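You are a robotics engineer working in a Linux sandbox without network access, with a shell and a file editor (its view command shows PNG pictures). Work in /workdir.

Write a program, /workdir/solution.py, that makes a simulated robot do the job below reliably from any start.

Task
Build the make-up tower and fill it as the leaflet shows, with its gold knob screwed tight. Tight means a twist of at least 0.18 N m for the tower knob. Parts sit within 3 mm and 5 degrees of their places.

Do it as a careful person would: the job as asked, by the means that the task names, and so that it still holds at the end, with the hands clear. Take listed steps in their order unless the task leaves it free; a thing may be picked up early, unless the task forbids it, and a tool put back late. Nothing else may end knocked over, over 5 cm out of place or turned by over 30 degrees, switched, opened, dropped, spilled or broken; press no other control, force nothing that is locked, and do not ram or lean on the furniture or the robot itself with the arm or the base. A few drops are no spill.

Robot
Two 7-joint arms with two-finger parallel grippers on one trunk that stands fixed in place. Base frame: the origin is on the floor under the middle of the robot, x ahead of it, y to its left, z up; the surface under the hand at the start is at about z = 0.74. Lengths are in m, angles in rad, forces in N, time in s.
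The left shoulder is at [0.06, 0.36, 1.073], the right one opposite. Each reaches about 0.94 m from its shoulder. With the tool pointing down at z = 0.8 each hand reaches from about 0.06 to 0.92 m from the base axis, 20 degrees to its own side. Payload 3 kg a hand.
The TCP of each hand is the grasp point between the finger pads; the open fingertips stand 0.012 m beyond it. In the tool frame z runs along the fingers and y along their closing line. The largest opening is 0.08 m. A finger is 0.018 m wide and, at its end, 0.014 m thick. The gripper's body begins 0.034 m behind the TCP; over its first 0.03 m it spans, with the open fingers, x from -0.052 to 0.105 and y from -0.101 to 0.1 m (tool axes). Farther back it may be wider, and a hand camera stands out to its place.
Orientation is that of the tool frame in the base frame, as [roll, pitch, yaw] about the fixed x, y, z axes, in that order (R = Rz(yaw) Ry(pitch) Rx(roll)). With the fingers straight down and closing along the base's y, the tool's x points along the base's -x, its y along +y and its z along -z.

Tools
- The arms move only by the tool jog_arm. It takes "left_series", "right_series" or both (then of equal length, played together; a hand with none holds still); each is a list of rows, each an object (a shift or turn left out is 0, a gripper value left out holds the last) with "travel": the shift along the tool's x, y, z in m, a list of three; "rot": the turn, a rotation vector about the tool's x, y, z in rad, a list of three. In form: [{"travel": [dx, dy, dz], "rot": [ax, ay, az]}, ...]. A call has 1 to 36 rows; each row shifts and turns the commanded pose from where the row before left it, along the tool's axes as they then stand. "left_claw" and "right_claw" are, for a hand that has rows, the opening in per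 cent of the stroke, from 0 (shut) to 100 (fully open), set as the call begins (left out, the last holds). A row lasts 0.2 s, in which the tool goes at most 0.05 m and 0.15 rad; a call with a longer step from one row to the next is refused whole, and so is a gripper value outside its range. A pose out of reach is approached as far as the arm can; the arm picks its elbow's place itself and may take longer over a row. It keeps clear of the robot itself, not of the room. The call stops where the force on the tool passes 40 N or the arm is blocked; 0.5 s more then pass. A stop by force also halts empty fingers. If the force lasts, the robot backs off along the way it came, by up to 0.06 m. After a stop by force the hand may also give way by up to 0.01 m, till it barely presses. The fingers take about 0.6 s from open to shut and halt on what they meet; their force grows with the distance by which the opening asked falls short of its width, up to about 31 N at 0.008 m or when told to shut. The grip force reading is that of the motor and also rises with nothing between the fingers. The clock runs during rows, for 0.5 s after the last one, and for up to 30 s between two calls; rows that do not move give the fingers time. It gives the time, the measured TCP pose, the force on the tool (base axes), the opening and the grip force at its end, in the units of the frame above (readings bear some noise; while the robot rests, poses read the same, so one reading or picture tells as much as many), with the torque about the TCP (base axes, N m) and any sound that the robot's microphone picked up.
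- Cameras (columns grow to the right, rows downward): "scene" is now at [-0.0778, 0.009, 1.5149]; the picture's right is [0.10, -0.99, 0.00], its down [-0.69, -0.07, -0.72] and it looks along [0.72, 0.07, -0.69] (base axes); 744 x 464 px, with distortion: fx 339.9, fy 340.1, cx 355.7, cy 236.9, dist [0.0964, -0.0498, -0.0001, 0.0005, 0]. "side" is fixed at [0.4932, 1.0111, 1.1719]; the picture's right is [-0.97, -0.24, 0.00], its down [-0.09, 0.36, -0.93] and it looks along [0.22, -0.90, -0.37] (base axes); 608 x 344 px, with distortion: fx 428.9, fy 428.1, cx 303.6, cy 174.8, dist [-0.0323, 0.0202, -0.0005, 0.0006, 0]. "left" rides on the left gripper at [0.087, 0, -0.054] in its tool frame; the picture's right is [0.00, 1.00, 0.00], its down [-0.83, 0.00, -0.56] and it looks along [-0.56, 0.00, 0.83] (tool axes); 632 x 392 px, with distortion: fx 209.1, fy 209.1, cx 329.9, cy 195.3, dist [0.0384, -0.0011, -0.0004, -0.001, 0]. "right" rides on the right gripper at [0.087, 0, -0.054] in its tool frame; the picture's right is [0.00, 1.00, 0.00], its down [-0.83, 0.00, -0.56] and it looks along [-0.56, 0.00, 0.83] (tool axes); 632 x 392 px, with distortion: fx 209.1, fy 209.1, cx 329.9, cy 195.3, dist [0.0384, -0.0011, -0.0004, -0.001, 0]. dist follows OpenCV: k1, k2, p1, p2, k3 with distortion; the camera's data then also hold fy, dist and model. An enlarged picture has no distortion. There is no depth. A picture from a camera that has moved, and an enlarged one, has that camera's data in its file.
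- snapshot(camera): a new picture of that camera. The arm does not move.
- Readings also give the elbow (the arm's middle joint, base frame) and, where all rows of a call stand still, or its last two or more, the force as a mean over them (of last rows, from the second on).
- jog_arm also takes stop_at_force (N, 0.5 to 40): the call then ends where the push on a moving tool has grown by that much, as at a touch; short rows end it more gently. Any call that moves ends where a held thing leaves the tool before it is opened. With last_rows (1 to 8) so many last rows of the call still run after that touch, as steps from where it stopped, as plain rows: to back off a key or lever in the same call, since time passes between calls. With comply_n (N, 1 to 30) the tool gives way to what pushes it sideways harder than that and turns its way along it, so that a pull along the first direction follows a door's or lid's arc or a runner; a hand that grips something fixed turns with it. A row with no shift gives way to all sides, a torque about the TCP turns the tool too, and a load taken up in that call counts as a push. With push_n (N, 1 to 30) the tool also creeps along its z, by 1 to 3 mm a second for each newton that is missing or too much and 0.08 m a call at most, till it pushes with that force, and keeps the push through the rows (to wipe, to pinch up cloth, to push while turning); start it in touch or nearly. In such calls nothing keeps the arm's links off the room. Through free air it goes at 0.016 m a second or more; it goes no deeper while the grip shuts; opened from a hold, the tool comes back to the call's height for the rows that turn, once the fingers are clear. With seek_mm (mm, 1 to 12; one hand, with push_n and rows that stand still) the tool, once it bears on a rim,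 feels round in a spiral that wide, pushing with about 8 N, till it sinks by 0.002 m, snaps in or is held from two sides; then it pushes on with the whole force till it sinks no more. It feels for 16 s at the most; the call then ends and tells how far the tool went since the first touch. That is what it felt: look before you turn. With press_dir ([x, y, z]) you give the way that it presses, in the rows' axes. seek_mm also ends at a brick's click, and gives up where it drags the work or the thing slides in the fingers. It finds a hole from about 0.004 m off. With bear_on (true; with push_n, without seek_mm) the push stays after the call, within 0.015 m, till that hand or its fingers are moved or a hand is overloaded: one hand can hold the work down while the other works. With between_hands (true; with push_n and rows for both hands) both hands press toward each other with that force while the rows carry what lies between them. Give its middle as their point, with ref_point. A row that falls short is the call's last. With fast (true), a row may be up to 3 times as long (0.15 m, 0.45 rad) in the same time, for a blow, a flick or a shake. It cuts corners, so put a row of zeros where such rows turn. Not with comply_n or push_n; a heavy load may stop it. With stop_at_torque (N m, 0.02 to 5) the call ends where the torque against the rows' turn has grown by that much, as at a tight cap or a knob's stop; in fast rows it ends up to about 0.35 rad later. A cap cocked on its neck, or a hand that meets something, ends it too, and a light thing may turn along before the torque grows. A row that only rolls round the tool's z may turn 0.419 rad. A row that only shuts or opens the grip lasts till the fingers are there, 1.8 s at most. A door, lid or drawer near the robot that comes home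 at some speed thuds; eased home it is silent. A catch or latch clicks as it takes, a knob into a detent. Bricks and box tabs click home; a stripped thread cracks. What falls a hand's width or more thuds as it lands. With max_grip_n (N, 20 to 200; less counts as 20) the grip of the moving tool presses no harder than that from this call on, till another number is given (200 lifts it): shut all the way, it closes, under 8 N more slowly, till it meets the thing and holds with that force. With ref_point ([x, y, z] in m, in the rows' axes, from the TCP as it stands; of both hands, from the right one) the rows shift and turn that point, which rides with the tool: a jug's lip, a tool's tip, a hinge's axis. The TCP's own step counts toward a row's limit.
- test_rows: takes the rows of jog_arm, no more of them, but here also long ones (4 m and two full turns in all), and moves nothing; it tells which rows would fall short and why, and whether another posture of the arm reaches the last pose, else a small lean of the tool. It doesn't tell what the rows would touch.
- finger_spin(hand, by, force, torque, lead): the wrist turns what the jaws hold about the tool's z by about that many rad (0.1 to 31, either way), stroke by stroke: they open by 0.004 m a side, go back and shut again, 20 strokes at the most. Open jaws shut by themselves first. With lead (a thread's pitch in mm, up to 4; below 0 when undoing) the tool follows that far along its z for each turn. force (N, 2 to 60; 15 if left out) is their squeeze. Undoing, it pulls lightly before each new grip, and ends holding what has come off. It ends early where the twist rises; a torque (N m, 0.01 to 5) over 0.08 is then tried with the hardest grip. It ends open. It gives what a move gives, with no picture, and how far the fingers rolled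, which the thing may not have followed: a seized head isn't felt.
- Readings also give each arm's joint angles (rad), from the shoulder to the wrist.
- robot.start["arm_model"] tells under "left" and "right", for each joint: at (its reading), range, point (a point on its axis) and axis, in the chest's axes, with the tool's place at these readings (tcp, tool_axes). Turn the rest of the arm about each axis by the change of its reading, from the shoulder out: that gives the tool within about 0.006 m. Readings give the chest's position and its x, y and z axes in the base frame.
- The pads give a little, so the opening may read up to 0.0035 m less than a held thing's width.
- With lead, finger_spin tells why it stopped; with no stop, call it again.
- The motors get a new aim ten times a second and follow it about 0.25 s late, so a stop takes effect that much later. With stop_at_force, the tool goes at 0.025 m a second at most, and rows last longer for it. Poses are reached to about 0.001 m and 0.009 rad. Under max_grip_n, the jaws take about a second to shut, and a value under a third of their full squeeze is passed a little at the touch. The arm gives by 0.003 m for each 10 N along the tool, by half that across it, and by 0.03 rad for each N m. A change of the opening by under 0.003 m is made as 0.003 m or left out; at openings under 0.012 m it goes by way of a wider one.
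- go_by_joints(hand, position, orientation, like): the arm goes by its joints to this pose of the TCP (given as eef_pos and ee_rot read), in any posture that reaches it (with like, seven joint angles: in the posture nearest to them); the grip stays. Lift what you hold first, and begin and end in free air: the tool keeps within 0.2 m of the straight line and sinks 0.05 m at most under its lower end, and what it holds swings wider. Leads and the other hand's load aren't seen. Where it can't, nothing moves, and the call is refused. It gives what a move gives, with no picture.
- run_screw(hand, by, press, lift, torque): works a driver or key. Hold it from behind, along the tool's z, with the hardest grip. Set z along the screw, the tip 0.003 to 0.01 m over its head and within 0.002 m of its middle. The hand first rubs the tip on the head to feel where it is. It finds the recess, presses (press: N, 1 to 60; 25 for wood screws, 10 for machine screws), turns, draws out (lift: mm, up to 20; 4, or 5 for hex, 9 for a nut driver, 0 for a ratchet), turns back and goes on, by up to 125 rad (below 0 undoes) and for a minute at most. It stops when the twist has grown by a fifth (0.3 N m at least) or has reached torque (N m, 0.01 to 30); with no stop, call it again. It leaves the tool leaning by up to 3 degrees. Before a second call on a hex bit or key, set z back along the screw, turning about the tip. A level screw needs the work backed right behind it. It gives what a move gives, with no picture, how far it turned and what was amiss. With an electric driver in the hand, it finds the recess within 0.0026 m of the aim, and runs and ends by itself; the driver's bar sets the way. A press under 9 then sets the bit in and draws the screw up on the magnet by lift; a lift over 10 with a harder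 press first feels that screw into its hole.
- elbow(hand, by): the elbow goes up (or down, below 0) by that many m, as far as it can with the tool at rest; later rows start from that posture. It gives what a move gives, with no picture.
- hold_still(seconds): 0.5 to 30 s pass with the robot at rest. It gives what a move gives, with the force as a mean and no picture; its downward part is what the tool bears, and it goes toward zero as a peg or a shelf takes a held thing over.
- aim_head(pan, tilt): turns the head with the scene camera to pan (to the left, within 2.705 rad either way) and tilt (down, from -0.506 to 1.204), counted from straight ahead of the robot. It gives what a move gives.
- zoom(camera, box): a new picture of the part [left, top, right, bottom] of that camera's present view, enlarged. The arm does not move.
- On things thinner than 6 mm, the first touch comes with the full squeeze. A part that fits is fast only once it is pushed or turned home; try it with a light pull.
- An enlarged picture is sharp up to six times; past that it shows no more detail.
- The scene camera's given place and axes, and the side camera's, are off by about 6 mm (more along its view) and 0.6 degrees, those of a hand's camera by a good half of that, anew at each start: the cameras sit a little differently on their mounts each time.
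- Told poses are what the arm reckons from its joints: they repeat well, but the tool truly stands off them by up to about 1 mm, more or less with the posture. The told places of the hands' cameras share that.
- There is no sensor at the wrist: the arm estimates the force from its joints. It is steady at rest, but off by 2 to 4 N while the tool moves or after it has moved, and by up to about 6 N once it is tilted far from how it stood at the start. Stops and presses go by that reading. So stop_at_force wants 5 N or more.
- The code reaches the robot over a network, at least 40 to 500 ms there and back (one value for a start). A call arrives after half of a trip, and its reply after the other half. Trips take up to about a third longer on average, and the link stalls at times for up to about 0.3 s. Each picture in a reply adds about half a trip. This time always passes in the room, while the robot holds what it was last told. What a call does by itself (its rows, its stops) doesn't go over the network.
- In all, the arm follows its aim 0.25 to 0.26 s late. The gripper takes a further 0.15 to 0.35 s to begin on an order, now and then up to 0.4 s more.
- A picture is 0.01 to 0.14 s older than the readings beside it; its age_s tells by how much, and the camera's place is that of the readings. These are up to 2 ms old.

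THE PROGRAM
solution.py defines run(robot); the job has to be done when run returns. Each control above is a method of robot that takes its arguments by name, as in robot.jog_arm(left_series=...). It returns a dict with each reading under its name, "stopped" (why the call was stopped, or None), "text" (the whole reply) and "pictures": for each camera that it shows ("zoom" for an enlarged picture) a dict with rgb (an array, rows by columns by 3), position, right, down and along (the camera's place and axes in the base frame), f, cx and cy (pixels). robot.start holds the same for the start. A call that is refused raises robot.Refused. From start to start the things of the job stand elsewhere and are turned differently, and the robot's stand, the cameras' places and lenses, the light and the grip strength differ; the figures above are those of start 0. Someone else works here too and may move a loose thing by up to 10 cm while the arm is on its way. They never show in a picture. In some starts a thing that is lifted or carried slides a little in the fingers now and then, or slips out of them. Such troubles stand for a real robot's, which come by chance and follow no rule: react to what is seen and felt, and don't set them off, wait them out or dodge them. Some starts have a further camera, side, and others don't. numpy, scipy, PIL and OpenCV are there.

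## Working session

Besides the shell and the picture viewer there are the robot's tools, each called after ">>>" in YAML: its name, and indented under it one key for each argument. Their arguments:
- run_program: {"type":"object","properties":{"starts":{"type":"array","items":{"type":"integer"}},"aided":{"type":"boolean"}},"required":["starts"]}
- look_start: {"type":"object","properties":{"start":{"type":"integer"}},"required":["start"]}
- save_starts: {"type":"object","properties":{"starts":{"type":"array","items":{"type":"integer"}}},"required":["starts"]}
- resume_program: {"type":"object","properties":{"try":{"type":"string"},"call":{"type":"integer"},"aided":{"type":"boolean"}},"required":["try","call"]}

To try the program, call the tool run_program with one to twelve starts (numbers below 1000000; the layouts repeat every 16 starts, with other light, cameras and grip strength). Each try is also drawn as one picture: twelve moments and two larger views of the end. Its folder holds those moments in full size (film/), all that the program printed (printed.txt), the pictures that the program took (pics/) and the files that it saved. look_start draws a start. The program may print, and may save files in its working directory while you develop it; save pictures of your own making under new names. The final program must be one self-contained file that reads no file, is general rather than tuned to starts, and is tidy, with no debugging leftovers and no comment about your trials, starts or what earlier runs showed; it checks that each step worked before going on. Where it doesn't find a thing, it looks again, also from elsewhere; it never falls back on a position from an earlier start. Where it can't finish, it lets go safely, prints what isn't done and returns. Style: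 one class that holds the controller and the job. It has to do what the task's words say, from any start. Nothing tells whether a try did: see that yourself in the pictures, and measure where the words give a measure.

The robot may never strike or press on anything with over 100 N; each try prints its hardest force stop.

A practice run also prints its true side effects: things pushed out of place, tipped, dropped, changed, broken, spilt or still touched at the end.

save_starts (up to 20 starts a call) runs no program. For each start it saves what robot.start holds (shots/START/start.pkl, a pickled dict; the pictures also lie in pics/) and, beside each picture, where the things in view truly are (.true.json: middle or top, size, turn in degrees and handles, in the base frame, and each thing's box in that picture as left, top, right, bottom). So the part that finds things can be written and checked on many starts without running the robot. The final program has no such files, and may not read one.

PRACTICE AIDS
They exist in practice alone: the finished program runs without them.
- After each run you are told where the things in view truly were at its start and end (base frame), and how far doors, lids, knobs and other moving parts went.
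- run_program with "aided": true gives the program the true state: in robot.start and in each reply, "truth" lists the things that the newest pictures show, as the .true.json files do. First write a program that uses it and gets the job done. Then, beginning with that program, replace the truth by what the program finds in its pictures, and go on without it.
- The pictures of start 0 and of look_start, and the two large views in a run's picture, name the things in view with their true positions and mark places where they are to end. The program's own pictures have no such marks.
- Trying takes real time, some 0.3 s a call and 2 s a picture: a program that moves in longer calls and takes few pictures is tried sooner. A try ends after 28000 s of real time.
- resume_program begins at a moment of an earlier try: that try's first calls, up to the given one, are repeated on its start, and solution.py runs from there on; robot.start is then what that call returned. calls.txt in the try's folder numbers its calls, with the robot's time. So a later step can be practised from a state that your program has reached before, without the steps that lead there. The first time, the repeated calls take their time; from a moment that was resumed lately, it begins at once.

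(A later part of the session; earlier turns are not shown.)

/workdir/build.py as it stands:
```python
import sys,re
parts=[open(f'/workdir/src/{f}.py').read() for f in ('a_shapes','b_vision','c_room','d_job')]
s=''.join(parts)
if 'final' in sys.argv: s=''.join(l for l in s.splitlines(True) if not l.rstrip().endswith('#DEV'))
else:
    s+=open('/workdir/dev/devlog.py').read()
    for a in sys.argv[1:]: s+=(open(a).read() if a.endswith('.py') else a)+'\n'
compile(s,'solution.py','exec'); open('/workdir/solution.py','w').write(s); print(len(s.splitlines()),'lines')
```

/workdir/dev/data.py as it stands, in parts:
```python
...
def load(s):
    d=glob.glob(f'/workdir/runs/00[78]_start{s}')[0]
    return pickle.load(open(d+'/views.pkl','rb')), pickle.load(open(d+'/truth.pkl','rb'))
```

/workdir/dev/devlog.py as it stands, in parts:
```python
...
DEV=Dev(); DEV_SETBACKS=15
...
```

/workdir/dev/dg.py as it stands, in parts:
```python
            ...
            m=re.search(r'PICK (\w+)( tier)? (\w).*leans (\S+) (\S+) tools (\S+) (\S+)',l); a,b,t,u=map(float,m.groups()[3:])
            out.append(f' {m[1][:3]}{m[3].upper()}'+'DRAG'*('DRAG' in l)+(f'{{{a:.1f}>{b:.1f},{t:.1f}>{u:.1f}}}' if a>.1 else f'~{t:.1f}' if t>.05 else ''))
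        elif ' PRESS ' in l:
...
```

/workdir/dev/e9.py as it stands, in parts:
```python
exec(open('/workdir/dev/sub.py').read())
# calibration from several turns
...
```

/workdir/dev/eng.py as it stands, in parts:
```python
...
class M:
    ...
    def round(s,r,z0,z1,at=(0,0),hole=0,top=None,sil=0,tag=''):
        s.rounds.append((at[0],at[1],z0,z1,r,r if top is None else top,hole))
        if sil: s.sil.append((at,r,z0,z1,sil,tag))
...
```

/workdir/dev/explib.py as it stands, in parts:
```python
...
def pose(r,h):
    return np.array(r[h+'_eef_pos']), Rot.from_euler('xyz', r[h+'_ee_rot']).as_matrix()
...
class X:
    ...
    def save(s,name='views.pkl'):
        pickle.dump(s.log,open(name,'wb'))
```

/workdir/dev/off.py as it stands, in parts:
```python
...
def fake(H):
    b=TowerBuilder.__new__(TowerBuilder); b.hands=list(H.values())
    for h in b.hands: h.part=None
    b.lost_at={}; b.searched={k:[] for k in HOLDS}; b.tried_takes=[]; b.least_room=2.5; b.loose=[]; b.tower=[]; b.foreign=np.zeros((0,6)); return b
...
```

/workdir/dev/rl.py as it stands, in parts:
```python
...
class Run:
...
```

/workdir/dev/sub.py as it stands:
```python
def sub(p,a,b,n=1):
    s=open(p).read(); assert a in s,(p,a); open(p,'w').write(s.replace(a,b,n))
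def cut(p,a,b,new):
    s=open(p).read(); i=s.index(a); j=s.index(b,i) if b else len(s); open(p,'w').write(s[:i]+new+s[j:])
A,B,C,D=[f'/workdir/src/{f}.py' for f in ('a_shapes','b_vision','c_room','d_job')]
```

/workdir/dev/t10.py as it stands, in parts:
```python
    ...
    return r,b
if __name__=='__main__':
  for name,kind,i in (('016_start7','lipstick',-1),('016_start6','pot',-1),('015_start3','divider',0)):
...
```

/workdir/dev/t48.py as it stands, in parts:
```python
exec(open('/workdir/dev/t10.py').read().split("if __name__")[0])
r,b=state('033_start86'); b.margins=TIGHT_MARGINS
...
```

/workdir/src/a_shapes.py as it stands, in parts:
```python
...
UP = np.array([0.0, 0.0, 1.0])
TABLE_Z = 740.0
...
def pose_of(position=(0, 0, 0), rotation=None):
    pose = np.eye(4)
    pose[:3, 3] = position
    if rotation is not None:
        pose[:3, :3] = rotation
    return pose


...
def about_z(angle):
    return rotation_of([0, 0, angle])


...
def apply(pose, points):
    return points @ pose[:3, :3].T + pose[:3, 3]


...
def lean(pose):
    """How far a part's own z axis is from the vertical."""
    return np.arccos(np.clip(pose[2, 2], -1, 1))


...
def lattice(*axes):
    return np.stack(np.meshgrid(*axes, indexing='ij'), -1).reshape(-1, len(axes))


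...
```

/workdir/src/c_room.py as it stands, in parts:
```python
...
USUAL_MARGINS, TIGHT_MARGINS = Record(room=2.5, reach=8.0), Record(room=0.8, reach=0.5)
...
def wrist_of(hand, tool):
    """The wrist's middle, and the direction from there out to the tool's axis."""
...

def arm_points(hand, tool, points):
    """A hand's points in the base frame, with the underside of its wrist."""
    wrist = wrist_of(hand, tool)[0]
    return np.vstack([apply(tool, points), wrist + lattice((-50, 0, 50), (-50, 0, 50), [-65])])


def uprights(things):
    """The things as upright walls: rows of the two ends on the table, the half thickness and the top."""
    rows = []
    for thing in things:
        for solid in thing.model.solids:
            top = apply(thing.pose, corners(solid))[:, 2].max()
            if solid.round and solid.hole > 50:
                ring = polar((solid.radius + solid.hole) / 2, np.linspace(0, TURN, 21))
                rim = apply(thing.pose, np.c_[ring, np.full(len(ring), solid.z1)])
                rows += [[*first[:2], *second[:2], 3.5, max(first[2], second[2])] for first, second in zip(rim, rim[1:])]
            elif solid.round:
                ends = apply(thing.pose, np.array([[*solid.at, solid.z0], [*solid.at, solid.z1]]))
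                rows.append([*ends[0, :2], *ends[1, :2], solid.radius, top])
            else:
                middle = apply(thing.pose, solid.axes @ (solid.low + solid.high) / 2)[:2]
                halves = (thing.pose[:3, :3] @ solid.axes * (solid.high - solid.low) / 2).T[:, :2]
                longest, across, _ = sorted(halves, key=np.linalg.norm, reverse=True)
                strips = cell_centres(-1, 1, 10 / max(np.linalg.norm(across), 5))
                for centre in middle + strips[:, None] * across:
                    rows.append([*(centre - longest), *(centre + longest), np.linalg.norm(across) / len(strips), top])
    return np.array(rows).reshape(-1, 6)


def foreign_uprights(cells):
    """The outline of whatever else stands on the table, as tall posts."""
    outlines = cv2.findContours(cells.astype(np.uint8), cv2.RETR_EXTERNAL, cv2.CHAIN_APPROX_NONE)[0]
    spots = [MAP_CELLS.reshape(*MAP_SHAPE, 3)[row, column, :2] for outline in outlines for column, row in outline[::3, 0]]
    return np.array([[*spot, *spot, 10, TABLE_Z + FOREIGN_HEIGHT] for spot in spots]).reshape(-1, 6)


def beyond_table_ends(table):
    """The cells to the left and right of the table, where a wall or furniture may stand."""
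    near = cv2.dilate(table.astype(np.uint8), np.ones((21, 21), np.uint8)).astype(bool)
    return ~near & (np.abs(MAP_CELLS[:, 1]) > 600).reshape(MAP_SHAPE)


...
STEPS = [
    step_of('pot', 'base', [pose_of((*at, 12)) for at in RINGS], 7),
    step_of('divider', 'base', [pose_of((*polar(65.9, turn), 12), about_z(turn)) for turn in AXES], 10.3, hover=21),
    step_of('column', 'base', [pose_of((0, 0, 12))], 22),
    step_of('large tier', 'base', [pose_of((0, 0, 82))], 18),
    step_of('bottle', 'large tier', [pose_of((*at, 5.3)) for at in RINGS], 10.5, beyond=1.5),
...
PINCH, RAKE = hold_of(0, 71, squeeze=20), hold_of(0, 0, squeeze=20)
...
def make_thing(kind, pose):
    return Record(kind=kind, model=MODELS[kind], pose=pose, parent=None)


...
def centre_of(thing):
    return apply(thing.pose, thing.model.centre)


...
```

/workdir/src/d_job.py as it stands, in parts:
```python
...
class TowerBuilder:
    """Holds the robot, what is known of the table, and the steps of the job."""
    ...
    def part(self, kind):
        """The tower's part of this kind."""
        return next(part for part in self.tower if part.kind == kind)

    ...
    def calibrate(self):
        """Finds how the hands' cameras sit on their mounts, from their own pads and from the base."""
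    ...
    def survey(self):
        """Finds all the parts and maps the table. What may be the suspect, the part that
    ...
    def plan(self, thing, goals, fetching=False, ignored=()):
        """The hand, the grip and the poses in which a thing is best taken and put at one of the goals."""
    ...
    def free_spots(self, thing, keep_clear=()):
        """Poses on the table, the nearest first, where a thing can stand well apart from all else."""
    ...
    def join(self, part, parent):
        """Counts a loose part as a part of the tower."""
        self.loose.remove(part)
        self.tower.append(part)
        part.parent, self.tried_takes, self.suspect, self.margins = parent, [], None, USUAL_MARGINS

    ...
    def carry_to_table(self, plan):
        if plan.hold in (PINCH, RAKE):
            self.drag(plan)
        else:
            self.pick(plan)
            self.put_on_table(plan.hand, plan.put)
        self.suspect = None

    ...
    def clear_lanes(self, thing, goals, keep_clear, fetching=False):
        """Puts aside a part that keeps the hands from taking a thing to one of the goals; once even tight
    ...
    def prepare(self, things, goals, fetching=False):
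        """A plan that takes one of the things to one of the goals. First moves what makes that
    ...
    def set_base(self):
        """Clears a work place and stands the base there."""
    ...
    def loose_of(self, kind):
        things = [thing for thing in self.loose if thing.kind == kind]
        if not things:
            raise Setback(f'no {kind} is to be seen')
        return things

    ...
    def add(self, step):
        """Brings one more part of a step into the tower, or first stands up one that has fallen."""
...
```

```bash
cd /workdir && head -c 700 shots/0/pics/000_scene.true.json; echo; python - <<'E'
import pickle,glob,numpy as np
for d in sorted(glob.glob('runs/03[23]_*')):
    f=open(d+'/fits.pkl','rb')
    while True:
        e=pickle.load(f)
        if e['tag']=='survey': break
    far=sorted([(round(min(np.linalg.norm(p[:2,3]-[60,y]) for y in (360,-360))),k) for k,p in e['loose']])[::-1]
    print(d[5:],int(d.split('start')[1])%16,far[:3],[x for x in far if 'tier' in x[1]])
E
```

```text
{"time_s": 0.0, "things": [{"name": "tower base", "centre": [0.778, 0.111, 0.757], "size": [0.22, 0.22, 0.034], "yaw": -89.0, "tilt": 0, "foot_top_z": [0.74, 0.774], "box": [322, 201, 388, 250]}, {"name": "cream pot", "centre": [0.895, 0.514, 0.76], "size": [0.043, 0.043, 0.04], "yaw": 74.0, "tilt": 0, "foot_top_z": [0.74, 0.78]}, {"name": "divider", "centre": [0.633, 0.514, 0.771], "size": [0.07, 0.004, 0.046], "yaw": -2.0, "tilt": 0, "foot_top_z": [0.748, 0.794], "box": [213, 232, 227, 255]}, {"name": "cream pot", "centre": [0.612, 0.227, 0.76], "size": [0.043, 0.043, 0.04], "yaw": -6.0, "tilt": 0, "foot_top_z": [0.74, 0.78], "box": [303, 248, 318, 266]}, {"name": "divider", "centre": [0.6
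032_start71 7 [(893, 'large tier'), (855, 'small tier'), (794, 'bottle')] [(893, 'large tier'), (855, 'small tier')]
032_start72 8 [(886, 'small tier'), (832, 'base'), (819, 'lipstick')] [(886, 'small tier'), (788, 'large tier')]
032_start73 9 [(869, 'lipstick'), (805, 'base'), (782, 'large tier')] [(782, 'large tier'), (763, 'small tier')]
032_start74 10 [(861, 'small tier'), (795, 'large tier'), (783, 'base')] [(861, 'small tier'), (795, 'large tier')]
032_start75 11 [(852, 'column'), (825, 'base'), (807, 'large tier')] [(807, 'large tier'), (793, 'small tier')]
032_start76 12 [(853, 'small tier'), (826, 'base'), (809, 'bottle')] [(853, 'small tier'), (783, 'large tier')]
032_start77 13 [(862, 'knob'), (824, 'bottle'), (809, 'base')] [(770, 'small tier'), (760, 'large tier')]
032_start78 14 [(852, 'large tier'), (825, 'small tier'), (811, 'knob')] [(852, 'large tier'), (825, 'small tier')]
032_start79 15 [(853, 'small tier'), (846, 'bottle'), (834, 'pot')] [(853, 'small tier'), (788, 'large tier')]
032_start80 0 [(882, 'small tier'), (862, 'lipstick'), (849, 'pot')] [(882, 'small tier'), (795, 'large tier')]
032_start81 1 [(830, 'lipstick'), (778, 'large tier'), (769, 'pot')] [(778, 'large tier'), (665, 'small tier')]
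032_start82 2 [(859, 'small tier'), (828, 'lipstick'), (796, 'large tier')] [(859, 'small tier'), (796, 'large tier')]
033_start71 7 [(893, 'large tier'), (854, 'small tier'), (792, 'bottle')] [(893, 'large tier'), (854, 'small tier')]
033_start83 3 [(808, 'large tier'), (772, 'base'), (748, 'small tier')] [(808, 'large tier'), (748, 'small tier')]
033_start84 4 [(867, 'column'), (834, 'lipstick'), (781, 'large tier')] [(781, 'large tier'), (767, 'small tier')]
033_start85 5 [(873, 'lipstick'), (845, 'pot'), (842, 'pot')] [(790, 'small tier'), (776, 'large tier')]
033_start86 6 [(873, 'column'), (864, 'small tier'), (812, 'lipstick')] [(864, 'small tier'), (787, 'large tier')]
033_start87 7 [(894, 'large tier'), (855, 'small tier'), (792, 'bottle')] [(894, 'large tier'), (855, 'small tier')]
033_start88 8 [(885, 'small tier'), (831, 'base'), (817, 'lipstick')] [(885, 'small tier'), (788, 'large tier')]
033_start89 9 [(868, 'lipstick'), (805, 'base'), (783, 'large tier')] [(783, 'large tier'), (763, 'small tier')]
033_start90 10 [(860, 'small tier'), (795, 'large tier'), (782, 'base')] [(860, 'small tier'), (795, 'large tier')]
033_start91 11 [(851, 'column'), (824, 'base'), (805, 'large tier')] [(805, 'large tier'), (792, 'small tier')]
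033_start92 12 [(851, 'small tier'), (825, 'base'), (807, 'bottle')] [(851, 'small tier'), (781, 'large tier')]
033_start93 13 [(862, 'knob'), (823, 'bottle'), (809, 'base')] [(770, 'small tier'), (759, 'large tier')]
```

>>> run_program:
  starts: [7,8,14,15]
  aided: true

```text
start 7: the program ran to its end; ended at 361 s after 158 calls; force stops 0; side effects: none; picture: runs/042_start7/film.png
truly, at the start (base frame, m): tower base middle [0.769, 0.129, 0.757], turned -87.0 degrees; cream pot middle [0.618, 0.394, 0.76], turned -115.0 degrees; divider middle [0.642, 0.568, 0.771], turned 14.0 degrees; cream pot middle [0.575, 0.309, 0.76], turned -71.0 degrees; divider middle [0.651, 0.534, 0.771], turned 14.0 degrees; cream pot middle [0.801, 0.33, 0.76], turned -89.0 degrees; divider middle [0.659, 0.5, 0.771], turned 14.0 degrees; cream pot middle [0.706, 0.305, 0.76], turned -47.0 degrees; divider middle [0.667, 0.466, 0.771], turned 14.0 degrees; tower column middle [0.595, 0.109, 0.784], turned -68.0 degrees; large tier middle [0.944, 0.491, 0.791], turned 110.0 degrees; small tier middle [0.876, -0.107, 0.755], turned -64.0 degrees; serum bottle middle [0.853, -0.341, 0.767], turned 139.0 degrees; black lipstick middle [0.645, -0.051, 0.774], turned -3.0 degrees; serum bottle middle [0.696, -0.315, 0.767], turned 159.0 degrees; black lipstick middle [0.712, -0.194, 0.774], turned 125.0 degrees
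truly, at the end (base frame, m): tower base middle [0.769, 0.129, 0.757], turned -87.0 degrees; cream pot middle [0.618, 0.394, 0.76], turned -115.0 degrees; divider middle [0.642, 0.568, 0.771], turned 14.0 degrees; cream pot middle [0.575, 0.309, 0.76], turned -71.0 degrees; divider middle [0.651, 0.534, 0.771], turned 14.0 degrees; cream pot middle [0.801, 0.33, 0.76], turned -89.0 degrees; divider middle [0.659, 0.5, 0.771], turned 14.0 degrees; cream pot middle [0.706, 0.305, 0.76], turned -47.0 degrees; divider middle [0.667, 0.466, 0.771], turned 14.0 degrees; tower column middle [0.595, 0.109, 0.784], turned -68.0 degrees; large tier middle [0.869, 0.496, 0.791], turned 109.0 degrees; small tier middle [0.834, -0.147, 0.755], turned -56.0 degrees; serum bottle middle [0.853, -0.341, 0.767], turned 139.0 degrees; black lipstick middle [0.633, -0.042, 0.75], turned 142.0 degrees; serum bottle middle [0.696, -0.315, 0.767], turned 159.0 degrees; black lipstick middle [0.712, -0.194, 0.774], turned 125.0 degrees
small tier [ 876. -107.] wanted [-28. -29.] got [-13. -13.] lean 0.0
small tier [ 863. -120.] wanted [-28. -28.] got [-28. -27.] lean 0.0
large tier [945. 491.] wanted [-40.  -6.] got [-39.  -6.] lean 0.0
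large tier [905. 485.] wanted [-38.  14.] got [-37.  12.] lean 0.0

start 8: the program ran to its end; ended at 311 s after 132 calls; force stops 0; side effects: none; picture: runs/042_start8/film.png
truly, at the start (base frame, m): tower base middle [0.82, -0.022, 0.757], turned -94.0 degrees; cream pot middle [0.696, 0.205, 0.76], turned -13.0 degrees; divider middle [0.671, 0.401, 0.771], turned 1.0 degrees; cream pot middle [0.65, 0.075, 0.76], turned 74.0 degrees; divider middle [0.672, 0.366, 0.771], turned 1.0 degrees; cream pot middle [0.804, 0.39, 0.76], turned 43.0 degrees; divider middle [0.672, 0.331, 0.771], turned 1.0 degrees; cream pot middle [0.628, -0.06, 0.76], turned -58.0 degrees; divider middle [0.673, 0.296, 0.771], turned 1.0 degrees; tower column middle [0.648, -0.354, 0.784], turned -28.0 degrees; large tier middle [0.84, 0.245, 0.791], turned -90.0 degrees; small tier middle [0.944, -0.297, 0.755], turned -86.0 degrees; serum bottle middle [0.624, -0.27, 0.767], turned -66.0 degrees; black lipstick middle [0.711, -0.253, 0.774], turned -134.0 degrees; serum bottle middle [0.666, -0.17, 0.767], turned -135.0 degrees; black lipstick middle [0.872, -0.466, 0.774], turned -132.0 degrees
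truly, at the end (base frame, m): tower base middle [0.82, -0.022, 0.757], turned -94.0 degrees; cream pot middle [0.696, 0.205, 0.76], turned -13.0 degrees; divider middle [0.671, 0.401, 0.771], turned 1.0 degrees; cream pot middle [0.65, 0.075, 0.76], turned 74.0 degrees; divider middle [0.672, 0.366, 0.771], turned 1.0 degrees; cream pot middle [0.804, 0.39, 0.76], turned 43.0 degrees; divider middle [0.672, 0.331, 0.771], turned 1.0 degrees; cream pot middle [0.628, -0.06, 0.76], turned -58.0 degrees; divider middle [0.673, 0.296, 0.771], turned 1.0 degrees; tower column middle [0.648, -0.354, 0.784], turned -28.0 degrees; large tier middle [0.84, 0.245, 0.791], turned -90.0 degrees; small tier middle [0.863, -0.371, 0.755], turned -88.0 degrees; serum bottle middle [0.624, -0.27, 0.767], turned -66.0 degrees; black lipstick middle [0.676, -0.243, 0.75], turned -97.0 degrees; serum bottle middle [0.666, -0.17, 0.767], turned -135.0 degrees; black lipstick middle [0.872, -0.466, 0.774], turned -132.0 degrees
Setback: the small tier is not where it was.
small tier [ 904. -373.] wanted [-35.  20.] got [-2.  2.] lean 0.0
small tier [ 902. -372.] wanted [-40.   1.] got [-39.   1.] lean 0.0
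large tier no plan

start 14: the program ran to its end; ended at 263 s after 105 calls; force stops 0; side effects: none; picture: runs/042_start14/film.png
truly, at the start (base frame, m): tower base middle [0.75, 0.006, 0.757], turned -95.0 degrees; cream pot middle [0.593, 0.238, 0.76], turned 57.0 degrees; divider middle [0.634, 0.423, 0.771], turned 22.0 degrees; cream pot middle [0.597, 0.169, 0.76], turned -87.0 degrees; divider middle [0.647, 0.391, 0.771], turned 22.0 degrees; cream pot middle [0.553, -0.034, 0.76], turned 128.0 degrees; divider middle [0.661, 0.359, 0.771], turned 22.0 degrees; cream pot middle [0.69, 0.177, 0.76], turned -47.0 degrees; divider middle [0.674, 0.326, 0.771], turned 22.0 degrees; tower column middle [0.626, -0.272, 0.784], turned 160.0 degrees; large tier middle [0.906, 0.272, 0.791], turned -148.0 degrees; small tier middle [0.88, -0.278, 0.755], turned -73.0 degrees; serum bottle middle [0.763, -0.408, 0.767], turned 139.0 degrees; black lipstick middle [0.783, -0.297, 0.774], turned -139.0 degrees; serum bottle middle [0.735, -0.245, 0.767], turned -149.0 degrees; black lipstick middle [0.588, 0.048, 0.774], turned -115.0 degrees
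truly, at the end (base frame, m): tower base middle [0.75, 0.006, 0.757], turned -95.0 degrees; cream pot middle [0.593, 0.238, 0.76], turned 57.0 degrees; divider middle [0.634, 0.423, 0.771], turned 22.0 degrees; cream pot middle [0.597, 0.169, 0.76], turned -87.0 degrees; divider middle [0.647, 0.391, 0.771], turned 22.0 degrees; cream pot middle [0.553, -0.034, 0.76], turned 128.0 degrees; divider middle [0.661, 0.359, 0.771], turned 22.0 degrees; cream pot middle [0.69, 0.177, 0.76], turned -47.0 degrees; divider middle [0.674, 0.326, 0.771], turned 22.0 degrees; tower column middle [0.626, -0.272, 0.784], turned 160.0 degrees; large tier middle [0.867, 0.275, 0.791], turned -147.0 degrees; small tier middle [0.872, -0.278, 0.755], turned -76.0 degrees; serum bottle middle [0.763, -0.408, 0.767], turned 139.0 degrees; black lipstick middle [0.783, -0.297, 0.774], turned -139.0 degrees; serum bottle middle [0.735, -0.245, 0.767], turned -149.0 degrees; black lipstick middle [0.588, 0.048, 0.774], turned -115.0 degrees
small tier [ 881. -278.] wanted [-33. -23.] got [-9.  0.] lean 0.0
small tier no plan
large tier [907. 272.] wanted [-40.   4.] got [-41.   3.] lean 0.0
large tier no plan

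start 15: the program ran to its end; ended at 296 s after 109 calls; force stops 0; side effects: none; picture: runs/042_start15/film.png
truly, at the start (base frame, m): tower base middle [0.804, 0.08, 0.757], turned -80.0 degrees; cream pot middle [0.886, 0.466, 0.76], turned -72.0 degrees; divider middle [0.621, 0.498, 0.771], turned 27.0 degrees; cream pot middle [0.631, 0.159, 0.76], turned 47.0 degrees; divider middle [0.637, 0.467, 0.771], turned 27.0 degrees; cream pot middle [0.71, 0.327, 0.76], turned -93.0 degrees; divider middle [0.653, 0.436, 0.771], turned 27.0 degrees; cream pot middle [0.596, 0.306, 0.76], turned 76.0 degrees; divider middle [0.669, 0.404, 0.771], turned 27.0 degrees; tower column middle [0.615, -0.059, 0.784], turned 24.0 degrees; large tier middle [0.845, 0.317, 0.791], turned 177.0 degrees; small tier middle [0.906, -0.253, 0.755], turned -20.0 degrees; serum bottle middle [0.79, -0.447, 0.767], turned 16.0 degrees; black lipstick middle [0.676, -0.13, 0.774], turned 171.0 degrees; serum bottle middle [0.738, -0.207, 0.767], turned -26.0 degrees; black lipstick middle [0.688, -0.281, 0.774], turned 151.0 degrees
truly, at the end (base frame, m): tower base middle [0.804, 0.08, 0.757], turned -80.0 degrees; cream pot middle [0.886, 0.466, 0.76], turned -72.0 degrees; divider middle [0.621, 0.498, 0.771], turned 27.0 degrees; cream pot middle [0.631, 0.159, 0.76], turned 47.0 degrees; divider middle [0.637, 0.467, 0.771], turned 27.0 degrees; cream pot middle [0.71, 0.327, 0.76], turned -93.0 degrees; divider middle [0.653, 0.436, 0.771], turned 27.0 degrees; cream pot middle [0.596, 0.306, 0.76], turned 76.0 degrees; divider middle [0.669, 0.404, 0.771], turned 27.0 degrees; tower column middle [0.615, -0.059, 0.784], turned 24.0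 degrees; large tier middle [0.845, 0.317, 0.791], turned 177.0 degrees; small tier middle [0.907, -0.257, 0.755], turned -20.0 degrees; serum bottle middle [0.79, -0.447, 0.767], turned 16.0 degrees; black lipstick middle [0.676, -0.13, 0.774], turned 171.0 degrees; serum bottle middle [0.738, -0.207, 0.767], turned -26.0 degrees; black lipstick middle [0.686, -0.283, 0.774], turned 152.0 degrees
Setback: the right hand was stopped on its way down: stopped in row 12 (right hand): the arm was blocked (forearm on something outside); the commanded pose is now the measured one.
small tier [ 906. -257.] wanted [-37.  15.] got [ 0. -0.] lean 0.0
Setback: the right hand was stopped on its way down: stopped in row 11 (right hand): the arm was blocked (forearm on something outside); the commanded pose is now the measured one.
```

```bash
cd /workdir && for s in 7 8 14 15; do echo == $s; grep -n "PICK\|SETBACK\|orce': 8\|orce': 12\|refit" runs/042_start$s/log.txt | cut -c1-210; done; ls runs/042_start15/film runs/042_start8/film
```

```text
== 7
22:[44 86 real 117] PICK small tier right [ 876. -107.  740.] -> [ 848. -135.  740.] h DRAG None leans 0.00 0.00 tools 0.70 0.70 cost 74.78 tilt 0.70 yaws -2.84 -2.84
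30:[49 119]   refit small tier d [-0.14 -0.49  0.09] [-1.  0. -1.] z 739.91 sup 0.98 252
32:[52 126]   refit small tier d [0.12 0.28 0.37] [-0. -1.  1.] z 740.28 sup 0.94 213
34:[54 130]   jog r 7 [878. -62. 756.] err [2.96 0.8  8.19] [2. 8. 2.] F [ 1.9  0.9 -1.1] gap 0.00 {'orce': 8} 
36:[56 133]   jog r 6 [850. -91. 754.] err [15.5  14.22  5.99] [ 2.  5. -1.] F [ 1.   0.8 -1.8] gap 0.00 {'orce': 12} stopped in row 4 (right hand): the force on the tool changed by as much as was asked; the co
46:[71 161 real 174] PICK small tier right [ 863. -120.  740.] -> [ 835. -148.  740.] h DRAG None leans 0.00 0.00 tools 0.70 0.70 cost 73.64 tilt 0.70 yaws -2.85 -2.85
53:[75 172]   refit small tier d [ 0.45 -0.22  0.06] [ 0. -0.  2.] z 740.06 sup 0.54 190
55:[78 180]   refit small tier d [-0.24  0.1   0.02] [0. 1. 0.] z 740.08 sup 0.91 43
57:[80 183]   jog r 7 [ 908. -125.  756.] err [1.19 0.53 4.2 ] [-0.  9.  2.] F [ 1.9 -0.3  4.6] gap 0.00 {'orce': 8} 
59:[82 187]   jog r 6 [ 880. -154.  755.] err [2.02 1.97 5.6 ] [ 2. 14.  2.] F [4.1 2.7 8.1] gap 0.00 {'orce': 12} 
71:[98 217 real 220] PICK large tier left [945. 491. 739.] -> [905. 485. 739.] h DRAG None leans 0.00 0.00 tools 0.70 0.70 cost 71.29 tilt 0.70 yaws -2.99 -2.99
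75:[103 240]   refit large tier d [ 0.15 -0.13  0.75] [-0.  1.  3.] z 739.86 sup 0.87 414
77:[106 247]   refit large tier d [ 0.1  -0.04  0.12] [-0. -0. -0.] z 739.97 sup 0.87 333
80:[109 252]   jog l 7 [913. 464. 757.] err [ 0.45 -0.35  3.36] [-1.  2. -3.] F [-0.5 -0.4  4.9] gap 0.00 {'orce': 8} 
82:[111 255]   jog l 6 [874. 458. 755.] err [ 1.42 -0.59  4.86] [-3.  8. -1.] F [1.6 0.4 6.7] gap 0.00 {'orce': 12} 
92:[126 284 real 268] PICK large tier left [905. 485. 740.] -> [868. 499. 740.] h DRAG None leans 0.00 0.00 tools 0.70 0.70 cost 73.89 tilt 0.70 yaws -3.00 -3.00
96:[130 297]   refit large tier d [-0.19  0.17 -0.2 ] [-1. -0.  1.] z 739.80 sup 0.75 406
98:[133 304]   refit large tier d [ 0.27 -0.06  0.27] [-0.  0.  0.] z 740.07 sup 0.89 281
100:[135 308]   jog l 7 [885. 524. 757.] err [1.01 0.33 3.5 ] [-2.  7. -3.] F [-0.3 -0.2  5.2] gap 0.00 {'orce': 8} 
102:[137 311]   jog l 6 [848. 538. 755.] err [ 1.73 -1.32  4.9 ] [-3. 12. -3.] F [ 2.1 -1.9  6.5] gap 0.00 {'orce': 12} 
== 8
22:[44 84 real 126] PICK small tier right [ 944. -297.  739.] -> [ 908. -281.  739.] h DRAG None leans 0.00 0.00 tools 0.70 0.70 cost 74.33 tilt 0.70 yaws -3.07 -3.07
29:[49 120]   refit small tier d [ 0.1  -1.01  1.23] [-1.  1. -9.] z 739.74 sup 0.95 444
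31:[52 127]   refit small tier d [-1.89 -1.01  0.03] [ 0. -0. 13.] z 739.78 sup 0.12 391
32:[52 127] SETBACK the small tier is not where it was
45:[75 189 real 223] PICK small tier right [ 904. -373.  740.] -> [ 869. -353.  740.] h DRAG None leans 0.00 0.00 tools 0.70 0.70 cost 75.39 tilt 0.70 yaws 3.13 3.13
51:[79 199]   refit small tier d [0.59 0.02 0.16] [-0.  0. -3.] z 740.16 sup 0.97 152
53:[82 206]   refit small tier d [-0.    0.05 -0.05] [-1.  1.  2.] z 740.11 sup 0.95 82
55:[84 210]   jog r 7 [ 943. -341.  756.] err [ 1.58 -0.5   5.37] [-1.  7.  3.] F [-0.9 -1.4  1.2] gap 0.00 {'orce': 8} 
57:[86 213]   jog r 6 [ 908. -321.  755.] err [ 19.88 -10.02   5.17] [-2. 10.  3.] F [ 0.  -0.6  1.4] gap 0.00 {'orce': 12} stopped in row 4 (right hand): the force on the tool changed by as much as was asked; 
67:[101 240 real 258] PICK small tier right [ 902. -372.  740.] -> [ 862. -371.  740.] h DRAG None leans 0.00 0.00 tools 0.70 0.70 cost 79.14 tilt 0.70 yaws 3.13 3.13
73:[105 250]   refit small tier d [ 0.22 -0.37  0.19] [-1.  0. -3.] z 740.19 sup 0.92 249
75:[108 257]   refit small tier d [0.08 0.18 0.29] [-1. -0.  3.] z 740.48 sup 0.90 175
77:[110 261]   jog r 7 [ 927. -322.  756.] err [ 0.21 -0.13  3.74] [ 3.  7. -3.] F [ 0.8 -2.2  5.3] gap 0.00 {'orce': 8} 
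79:[112 264]   jog r 6 [ 887. -322.  755.] err [1.11 0.02 5.04] [ 3. 10. -3.] F [ 3.2 -1.9  7.5] gap 0.00 {'orce': 12} 
== 14
22:[44 87 real 128] PICK small tier right [ 881. -278.  739.] -> [ 848. -301.  739.] h DRAG None leans 0.00 0.00 tools 0.70 0.70 cost 77.36 tilt 0.70 yaws -3.04 -3.04
29:[49 123]   refit small tier d [ 0.54 -0.97  0.73] [-0.  0. -4.] z 740.00 sup 0.94 272
31:[52 134]   refit small tier d [0.09 0.25 0.17] [1. 1. 3.] z 740.17 sup 0.94 136
33:[54 137]   jog r 7 [ 916. -318.  757.] err [ 3.16 -1.04  8.82] [-1.  9.  1.] F [-0.8  2.4 -0.3] gap 0.00 {'orce': 8} 
35:[56 140]   jog r 6 [ 883. -340.  755.] err [21.7  13.1   6.22] [3. 9. 1.] F [-0.2  2.6 -1.2] gap 0.00 {'orce': 12} stopped in row 4 (right hand): the force on the tool changed by as much as was asked; the co
45:[71 169 real 190] PICK large tier left [907. 272. 738.] -> [868. 276. 738.] h DRAG None leans 0.00 0.00 tools 0.70 0.70 cost 74.01 tilt 0.70 yaws 3.04 3.04
52:[77 196]   refit large tier d [1.77 0.96 1.61] [ 2. -1.  2.] z 740.04 sup 0.87 375
54:[80 203]   refit large tier d [-0.01 -0.21  0.25] [ 0. -1. -0.] z 740.28 sup 0.88 282
56:[82 207]   jog l 7 [893. 314. 757.] err [-0.03  0.08  3.32] [2. 3. 5.] F [-0.3 -1.2  5.4] gap 0.00 {'orce': 8} 
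58:[84 211]   jog l 6 [853. 318. 755.] err [ 1.36 -0.45  4.92] [-0.  8.  5.] F [ 3.7 -1.   6.6] gap 0.00 {'orce': 12} 
== 15
22:[44 95 real 129] PICK small tier right [ 905. -252.  741.] -> [ 867. -237.  741.] h DRAG None leans 0.00 0.00 tools 0.70 0.70 cost 72.31 tilt 0.70 yaws -3.01 -3.01
30:[49 132]   refit small tier d [-0.73  0.89 -0.92] [-0. -0. -1.] z 739.89 sup 0.96 365
33:[50 140] SETBACK the right hand was stopped on its way down: stopped in row 12 (right hand): the arm was blocked (forearm on something outside); the commanded pose is now the measured one
46:[73 207 real 227] PICK small tier right [ 906. -257.  740.] -> [ 869. -242.  740.] h DRAG None leans 0.00 0.00 tools 0.70 0.70 cost 72.77 tilt 0.70 yaws -3.02 -3.02
53:[77 217]   refit small tier d [ 0.37  0.22 -0.21] [ 2. -0. -1.] z 739.79 sup 0.97 276
55:[80 225]   refit small tier d [-0.04 -0.33  0.24] [ 1. -0. -0.] z 740.04 sup 0.92 231
57:[82 230]   jog r 7 [ 923. -298.  756.] err [3.39 0.44 9.9 ] [-1.  9.  2.] F [-2.8  0.9 -2.8] gap 0.00 {'orce': 8} 
59:[84 233]   jog r 6 [ 885. -283.  755.] err [ 36.16 -11.24  15.8 ] [ 1. 19.  3.] F [-1.2  1.  -3.6] gap 0.00 {'orce': 12} stopped in row 3 (right hand): the arm was blocked (forearm on something outside); the
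70:[99 264 real 266] PICK small tier right [ 906. -257.  740.] -> [ 869. -242.  740.] h DRAG None leans 0.00 0.00 tools 0.70 0.70 cost 74.89 tilt 0.70 yaws -3.02 -3.02
77:[103 274]   refit small tier d [ 0.04  0.06 -0.  ] [ 0. -0.  1.] z 740.00 sup 0.91 389
80:[104 281] SETBACK the right hand was stopped on its way down: stopped in row 11 (right hand): the arm was blocked (forearm on something outside); the commanded pose is now the measured one
runs/042_start15/film:
00_0s.png
01_15s.png
02_28s.png
03_53s.png
04_67s.png
05_91s.png
06_131s.png
07_153s.png
08_199s.png
09_227s.png
10_263s.png
11_296s.png

runs/042_start8/film:
00_0s.png
01_12s.png
02_29s.png
03_52s.png
04_64s.png
05_119s.png
06_133s.png
07_183s.png
08_210s.png
09_239s.png
10_292s.png
11_311s.png
```

View /workdir/runs/042_start15/film.png

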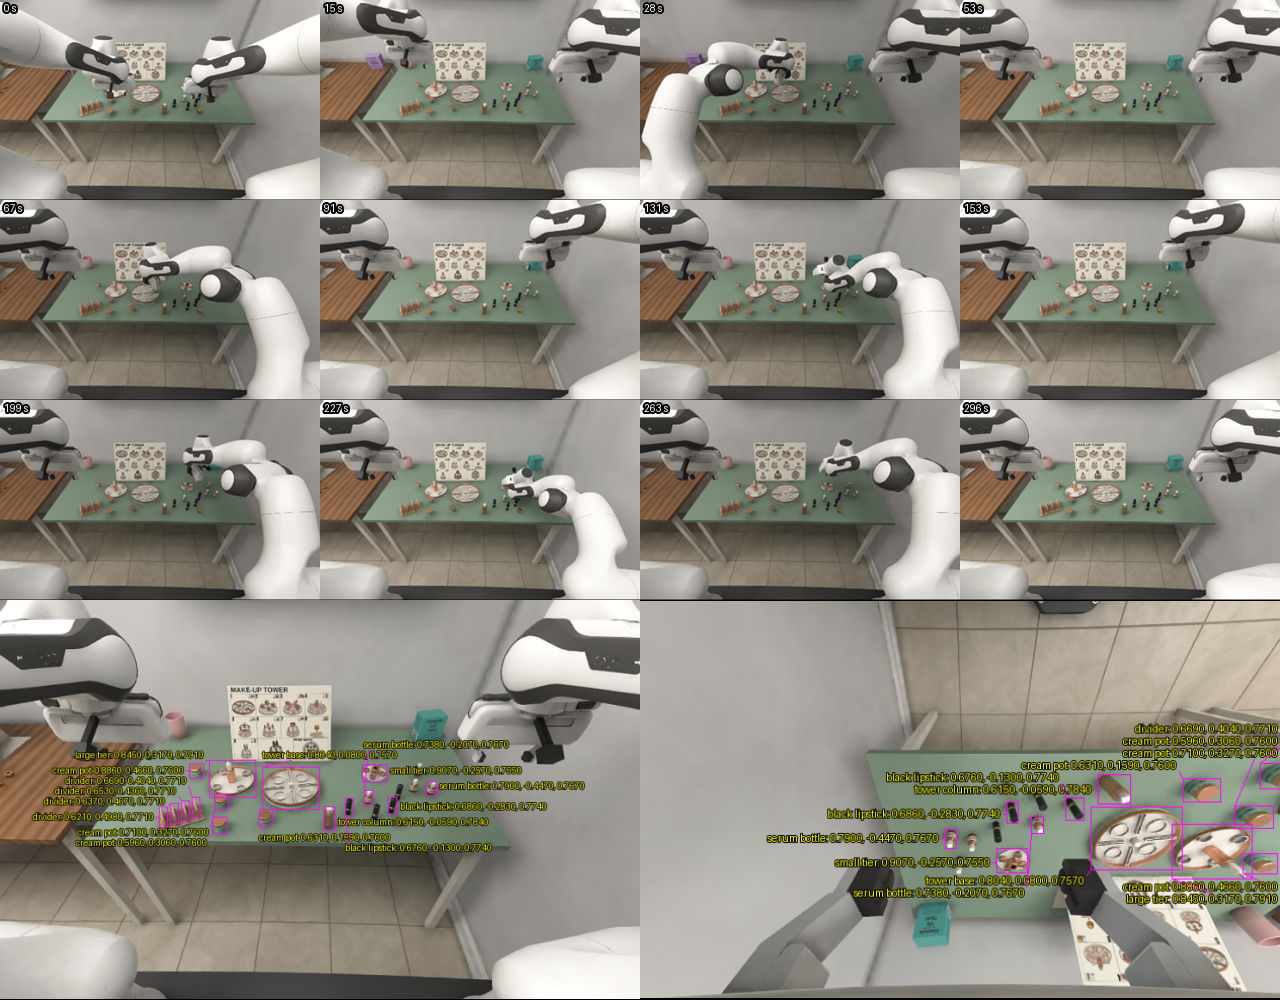

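```bash
cd /workdir && python - <<'E'
from PIL import Image
a=[Image.open(p).convert('RGB') for p in ('runs/042_start15/film/09_227s.png','runs/042_start15/film/00_0s.png','runs/042_start15/film/02_28s.png')]
import glob
print([i.size for i in a]); print(sorted(glob.glob('runs/042_start7/film/*')))
a.append(Image.open(sorted(glob.glob('runs/042_start7/film/*'))[8]).convert('RGB'))
W,H=a[0].size
m=Image.new('RGB',(2*W,2*H))
for i,x in enumerate(a): m.paste(x,(i%2*W,i//2*H))
m.save('/tmp/m.png')
E
```

```text
[(640, 400), (640, 400), (640, 400)]
['runs/042_start7/film/00_0s.png', 'runs/042_start7/film/01_19s.png', 'runs/042_start7/film/02_30s.png', 'runs/042_start7/film/03_59s.png', 'runs/042_start7/film/04_110s.png', 'runs/042_start7/film/05_133s.png', 'runs/042_start7/film/06_154s.png', 'runs/042_start7/film/07_190s.png', 'runs/042_start7/film/08_232s.png', 'runs/042_start7/film/09_277s.png', 'runs/042_start7/film/10_311s.png', 'runs/042_start7/film/11_361s.png']
```

View /tmp/m.png

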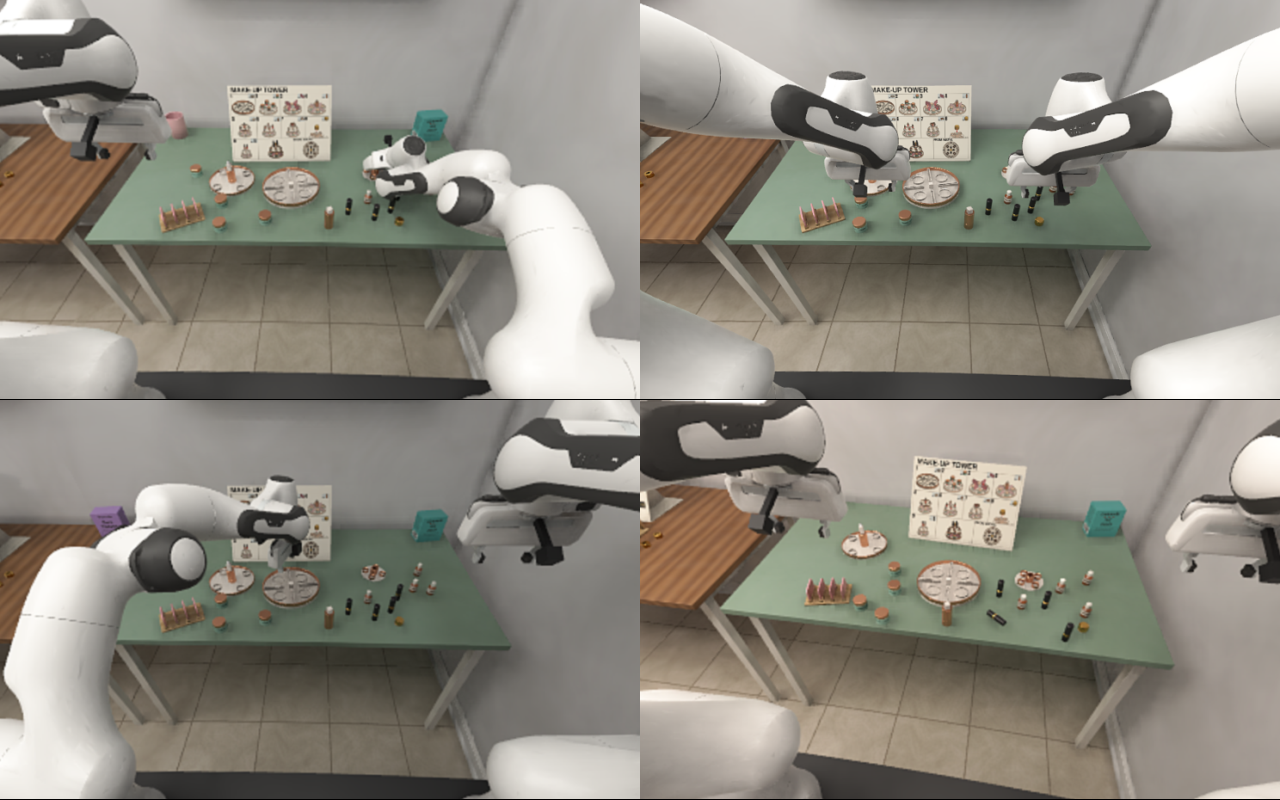

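```bash
cd /workdir && cp src/c_room.py /tmp/c_old.py && python - <<'E'
exec(open('dev/sub.py').read())
cut(C,"def arm_points(","def uprights(",'''def wrist_underside():
    """Points under a wrist and the end of its forearm: away from the shoulder, toward the other arm, and up."""
    points = lattice(np.arange(-115, 51, 15.0), np.arange(-50, 131, 15.0), [-62])
    return points + UP * np.maximum(0, np.abs(points[:, :1]) - 25) / 2


WRIST_UNDERSIDE = wrist_underside()


def arm_points(hand, tool, points):
    """A hand's points in the base frame, with the underside of its wrist."""
    wrist = wrist_of(hand, tool)[0]
    x, y, _ = wrist - hand.shoulder
    underside = apply(pose_of(wrist, about_z(np.arctan2(y, x))), WRIST_UNDERSIDE * [1, -hand.side, 1])
    return np.vstack([apply(tool, points), underside])


''')
E
cat > dev/t49.py <<'E'
exec(open('/workdir/dev/t10.py').read().split("if __name__")[0])
if 'old' in sys.argv:
    def arm_points(hand, tool, points):
        wrist = wrist_of(hand, tool)[0]
        return np.vstack([apply(tool, points), wrist + lattice((-50, 0, 50), (-50, 0, 50), [-65])])
DEV.say=lambda *a:None
def sim(name):
    r=Run(name); b=fake(r.H); e=[e for e in r.L if e['tag']=='survey'][0]; m=[e for e in r.L if e['tag']=='map'][0]
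    b.loose=[make_thing(*t) for t in e['loose']]; b.table=m['table']; b.free_cells=m['table']&~m['foreign']; b.foreign=foreign_uprights(m['foreign']|beyond_table_ends(m['table']))
    b.margins=USUAL_MARGINS; out=[]
    def tag(p,s):
        t=np.arccos(-(p.take@p.grip)[2,2]); out.append(p.thing.kind[:3]+p.hand.name[0].upper()+s+(f'~{t:.1f}' if t>.05 else '')+('!' if b.margins is TIGHT_MARGINS else '')+('DRAG' if p.hold in (PINCH,RAKE) else ''))
    def carry(p): tag(p,'>'); p.thing.pose=p.put
    def pick(p): tag(p,''); b.cur=p.thing
    def put(hand,goal,step): b.cur.pose=goal; b.join(b.cur,b.part(step.parent))
    b.carry_to_table=carry; b.pick=pick; b.put_in_tower=put
    try:
        b.set_base()
        while step:=next(filter(b.open_places,STEPS),None): b.add(step)
    except Setback as ex: out.append(f'FAIL {ex}')
    return name[4:]+' '+' '.join(x for x in out if len(x)>4)
from multiprocessing import Pool
names=[os.path.basename(d) for d in sorted(glob.glob('/workdir/runs/03[23]_*'))][:12]+['033_start8%d'%i for i in (3,4,5,6)]
with Pool(os.cpu_count()) as p:
    for l in p.imap(sim,names): print(l,flush=True)
E
nproc; export OMP_NUM_THREADS=1; time python dev/t49.py old > /tmp/old.txt; time python dev/t49.py > /tmp/new.txt; cat /tmp/old.txt; echo; diff /tmp/old.txt /tmp/new.txt | grep '^>'
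```

```text
2
start71 colL> basL> larL~0.8 botR~0.2 smaR~0.6 lipR~0.2
start72 potL> potR> basR>~0.4 larL~0.2 smaR>~0.4 knoR>~0.2 lipR~0.2
start73 basL>~0.2 potL~0.2 lipR~0.6
start74 potL> botR> basR> potL~0.2 divL~0.2 larL~0.2 botR~0.2 smaR~0.6
start75 botR> basR>~0.4 potL~0.2 colR~0.4 larL~0.2 smaR~0.2 lipR> lipR~0.2
start76 potL> lipL> basL>~0.4 potL~0.2 botR~0.2 botR~0.2 lipR> smaR~0.4 lipR>
start77 potR> basL>~0.2 botR~0.2 knoR>~0.6
start78 basL> divL~0.2 larL~0.6 botR~0.2 smaR~0.4 knoR>~0.2 lipL~0.2
start79 colR> basL>~0.2 potL~0.4 larL~0.2 botR~0.8 smaR~0.4 lipR> lipR~0.2
start80 potL> lipR> basL> potL~0.4 larL~0.2 botR~0.2 smaR~0.8 lipR~0.2 lipR~0.6
start81 potL> basR> potL~0.2 lipR~0.2 lipR~0.2
start82 potL> basL> larL~0.2 smaR~0.6 lipR~0.2 lipR~0.2
start83 potL> botR> basR> larL~0.2
start84 basL> colR~0.6 lipR> lipR> lipR~0.4
start85 basR> potL~0.4 potL~0.4 botR~0.2 smaR~0.2 lipR> lipR~0.6
start86 potL> lipL> basL> colR~0.6 smaR~0.6 lipR~0.2

> start71 colL> basL> larL~0.8 botR~0.2 smaR~0.6 lipR~0.2 lipR~0.2
> start77 potR> basL>~0.2 potL~0.4 botR~0.2 knoR>~0.6
> start80 potL> lipR> basL> potL~0.4 larL~0.2 botR~0.2 lipR> smaR~0.8 lipR~0.2 lipR~0.6
> start84 basL> potL~0.2 colR~0.6 lipR> lipR> lipR~0.4
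real	0m52.336s
user	1m27.922s
sys	0m7.693s

real	1m3.470s
user	1m45.840s
sys	0m11.878s
```

```bash
cd /workdir && cat > dev/rake.py <<'E'
# dev only: rakes the tiers
_so,_do=standing_options,dragging_options
def standing_options(thing,*a): return [] if 'tier' in thing.kind else _so(thing,*a)
def dragging_options(thing,shoulder): return _do(thing,shoulder-(centre_of(thing)-shoulder)*[1,1,0]*('tier' in thing.kind))
def _rake(self):
    if not all(h.calibrated for h in self.hands): self.calibrate()
    self.survey()
    for kind in ('small tier',):
        thing=self.loose_of(kind)[0]
        for _ in range(2):
            before=thing.pose.copy(); plan=self.prepare([thing],self.free_spots(thing),True)
            self.carry_to_table(plan)
            print(kind,before[:2,3].round(),'wanted',(plan.put-plan.take)[:2,3].round(),'got',(thing.pose-before)[:2,3].round(),'lean',round(lean(thing.pose),2))
_cw=TowerBuilder.clear_way
def _clear(self,thing,goals):
    return self.clear_lanes(thing,goals,[[*thing.pose[:2,3],*thing.pose[:2,3],130,TABLE_Z]],True)
TowerBuilder.clear_way=_clear
TowerBuilder.work=_rake; TowerBuilder.report=lambda s:None; DEV_SETBACKS=0
E
python build.py dev/rake.py
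```

```text
2357 lines
```

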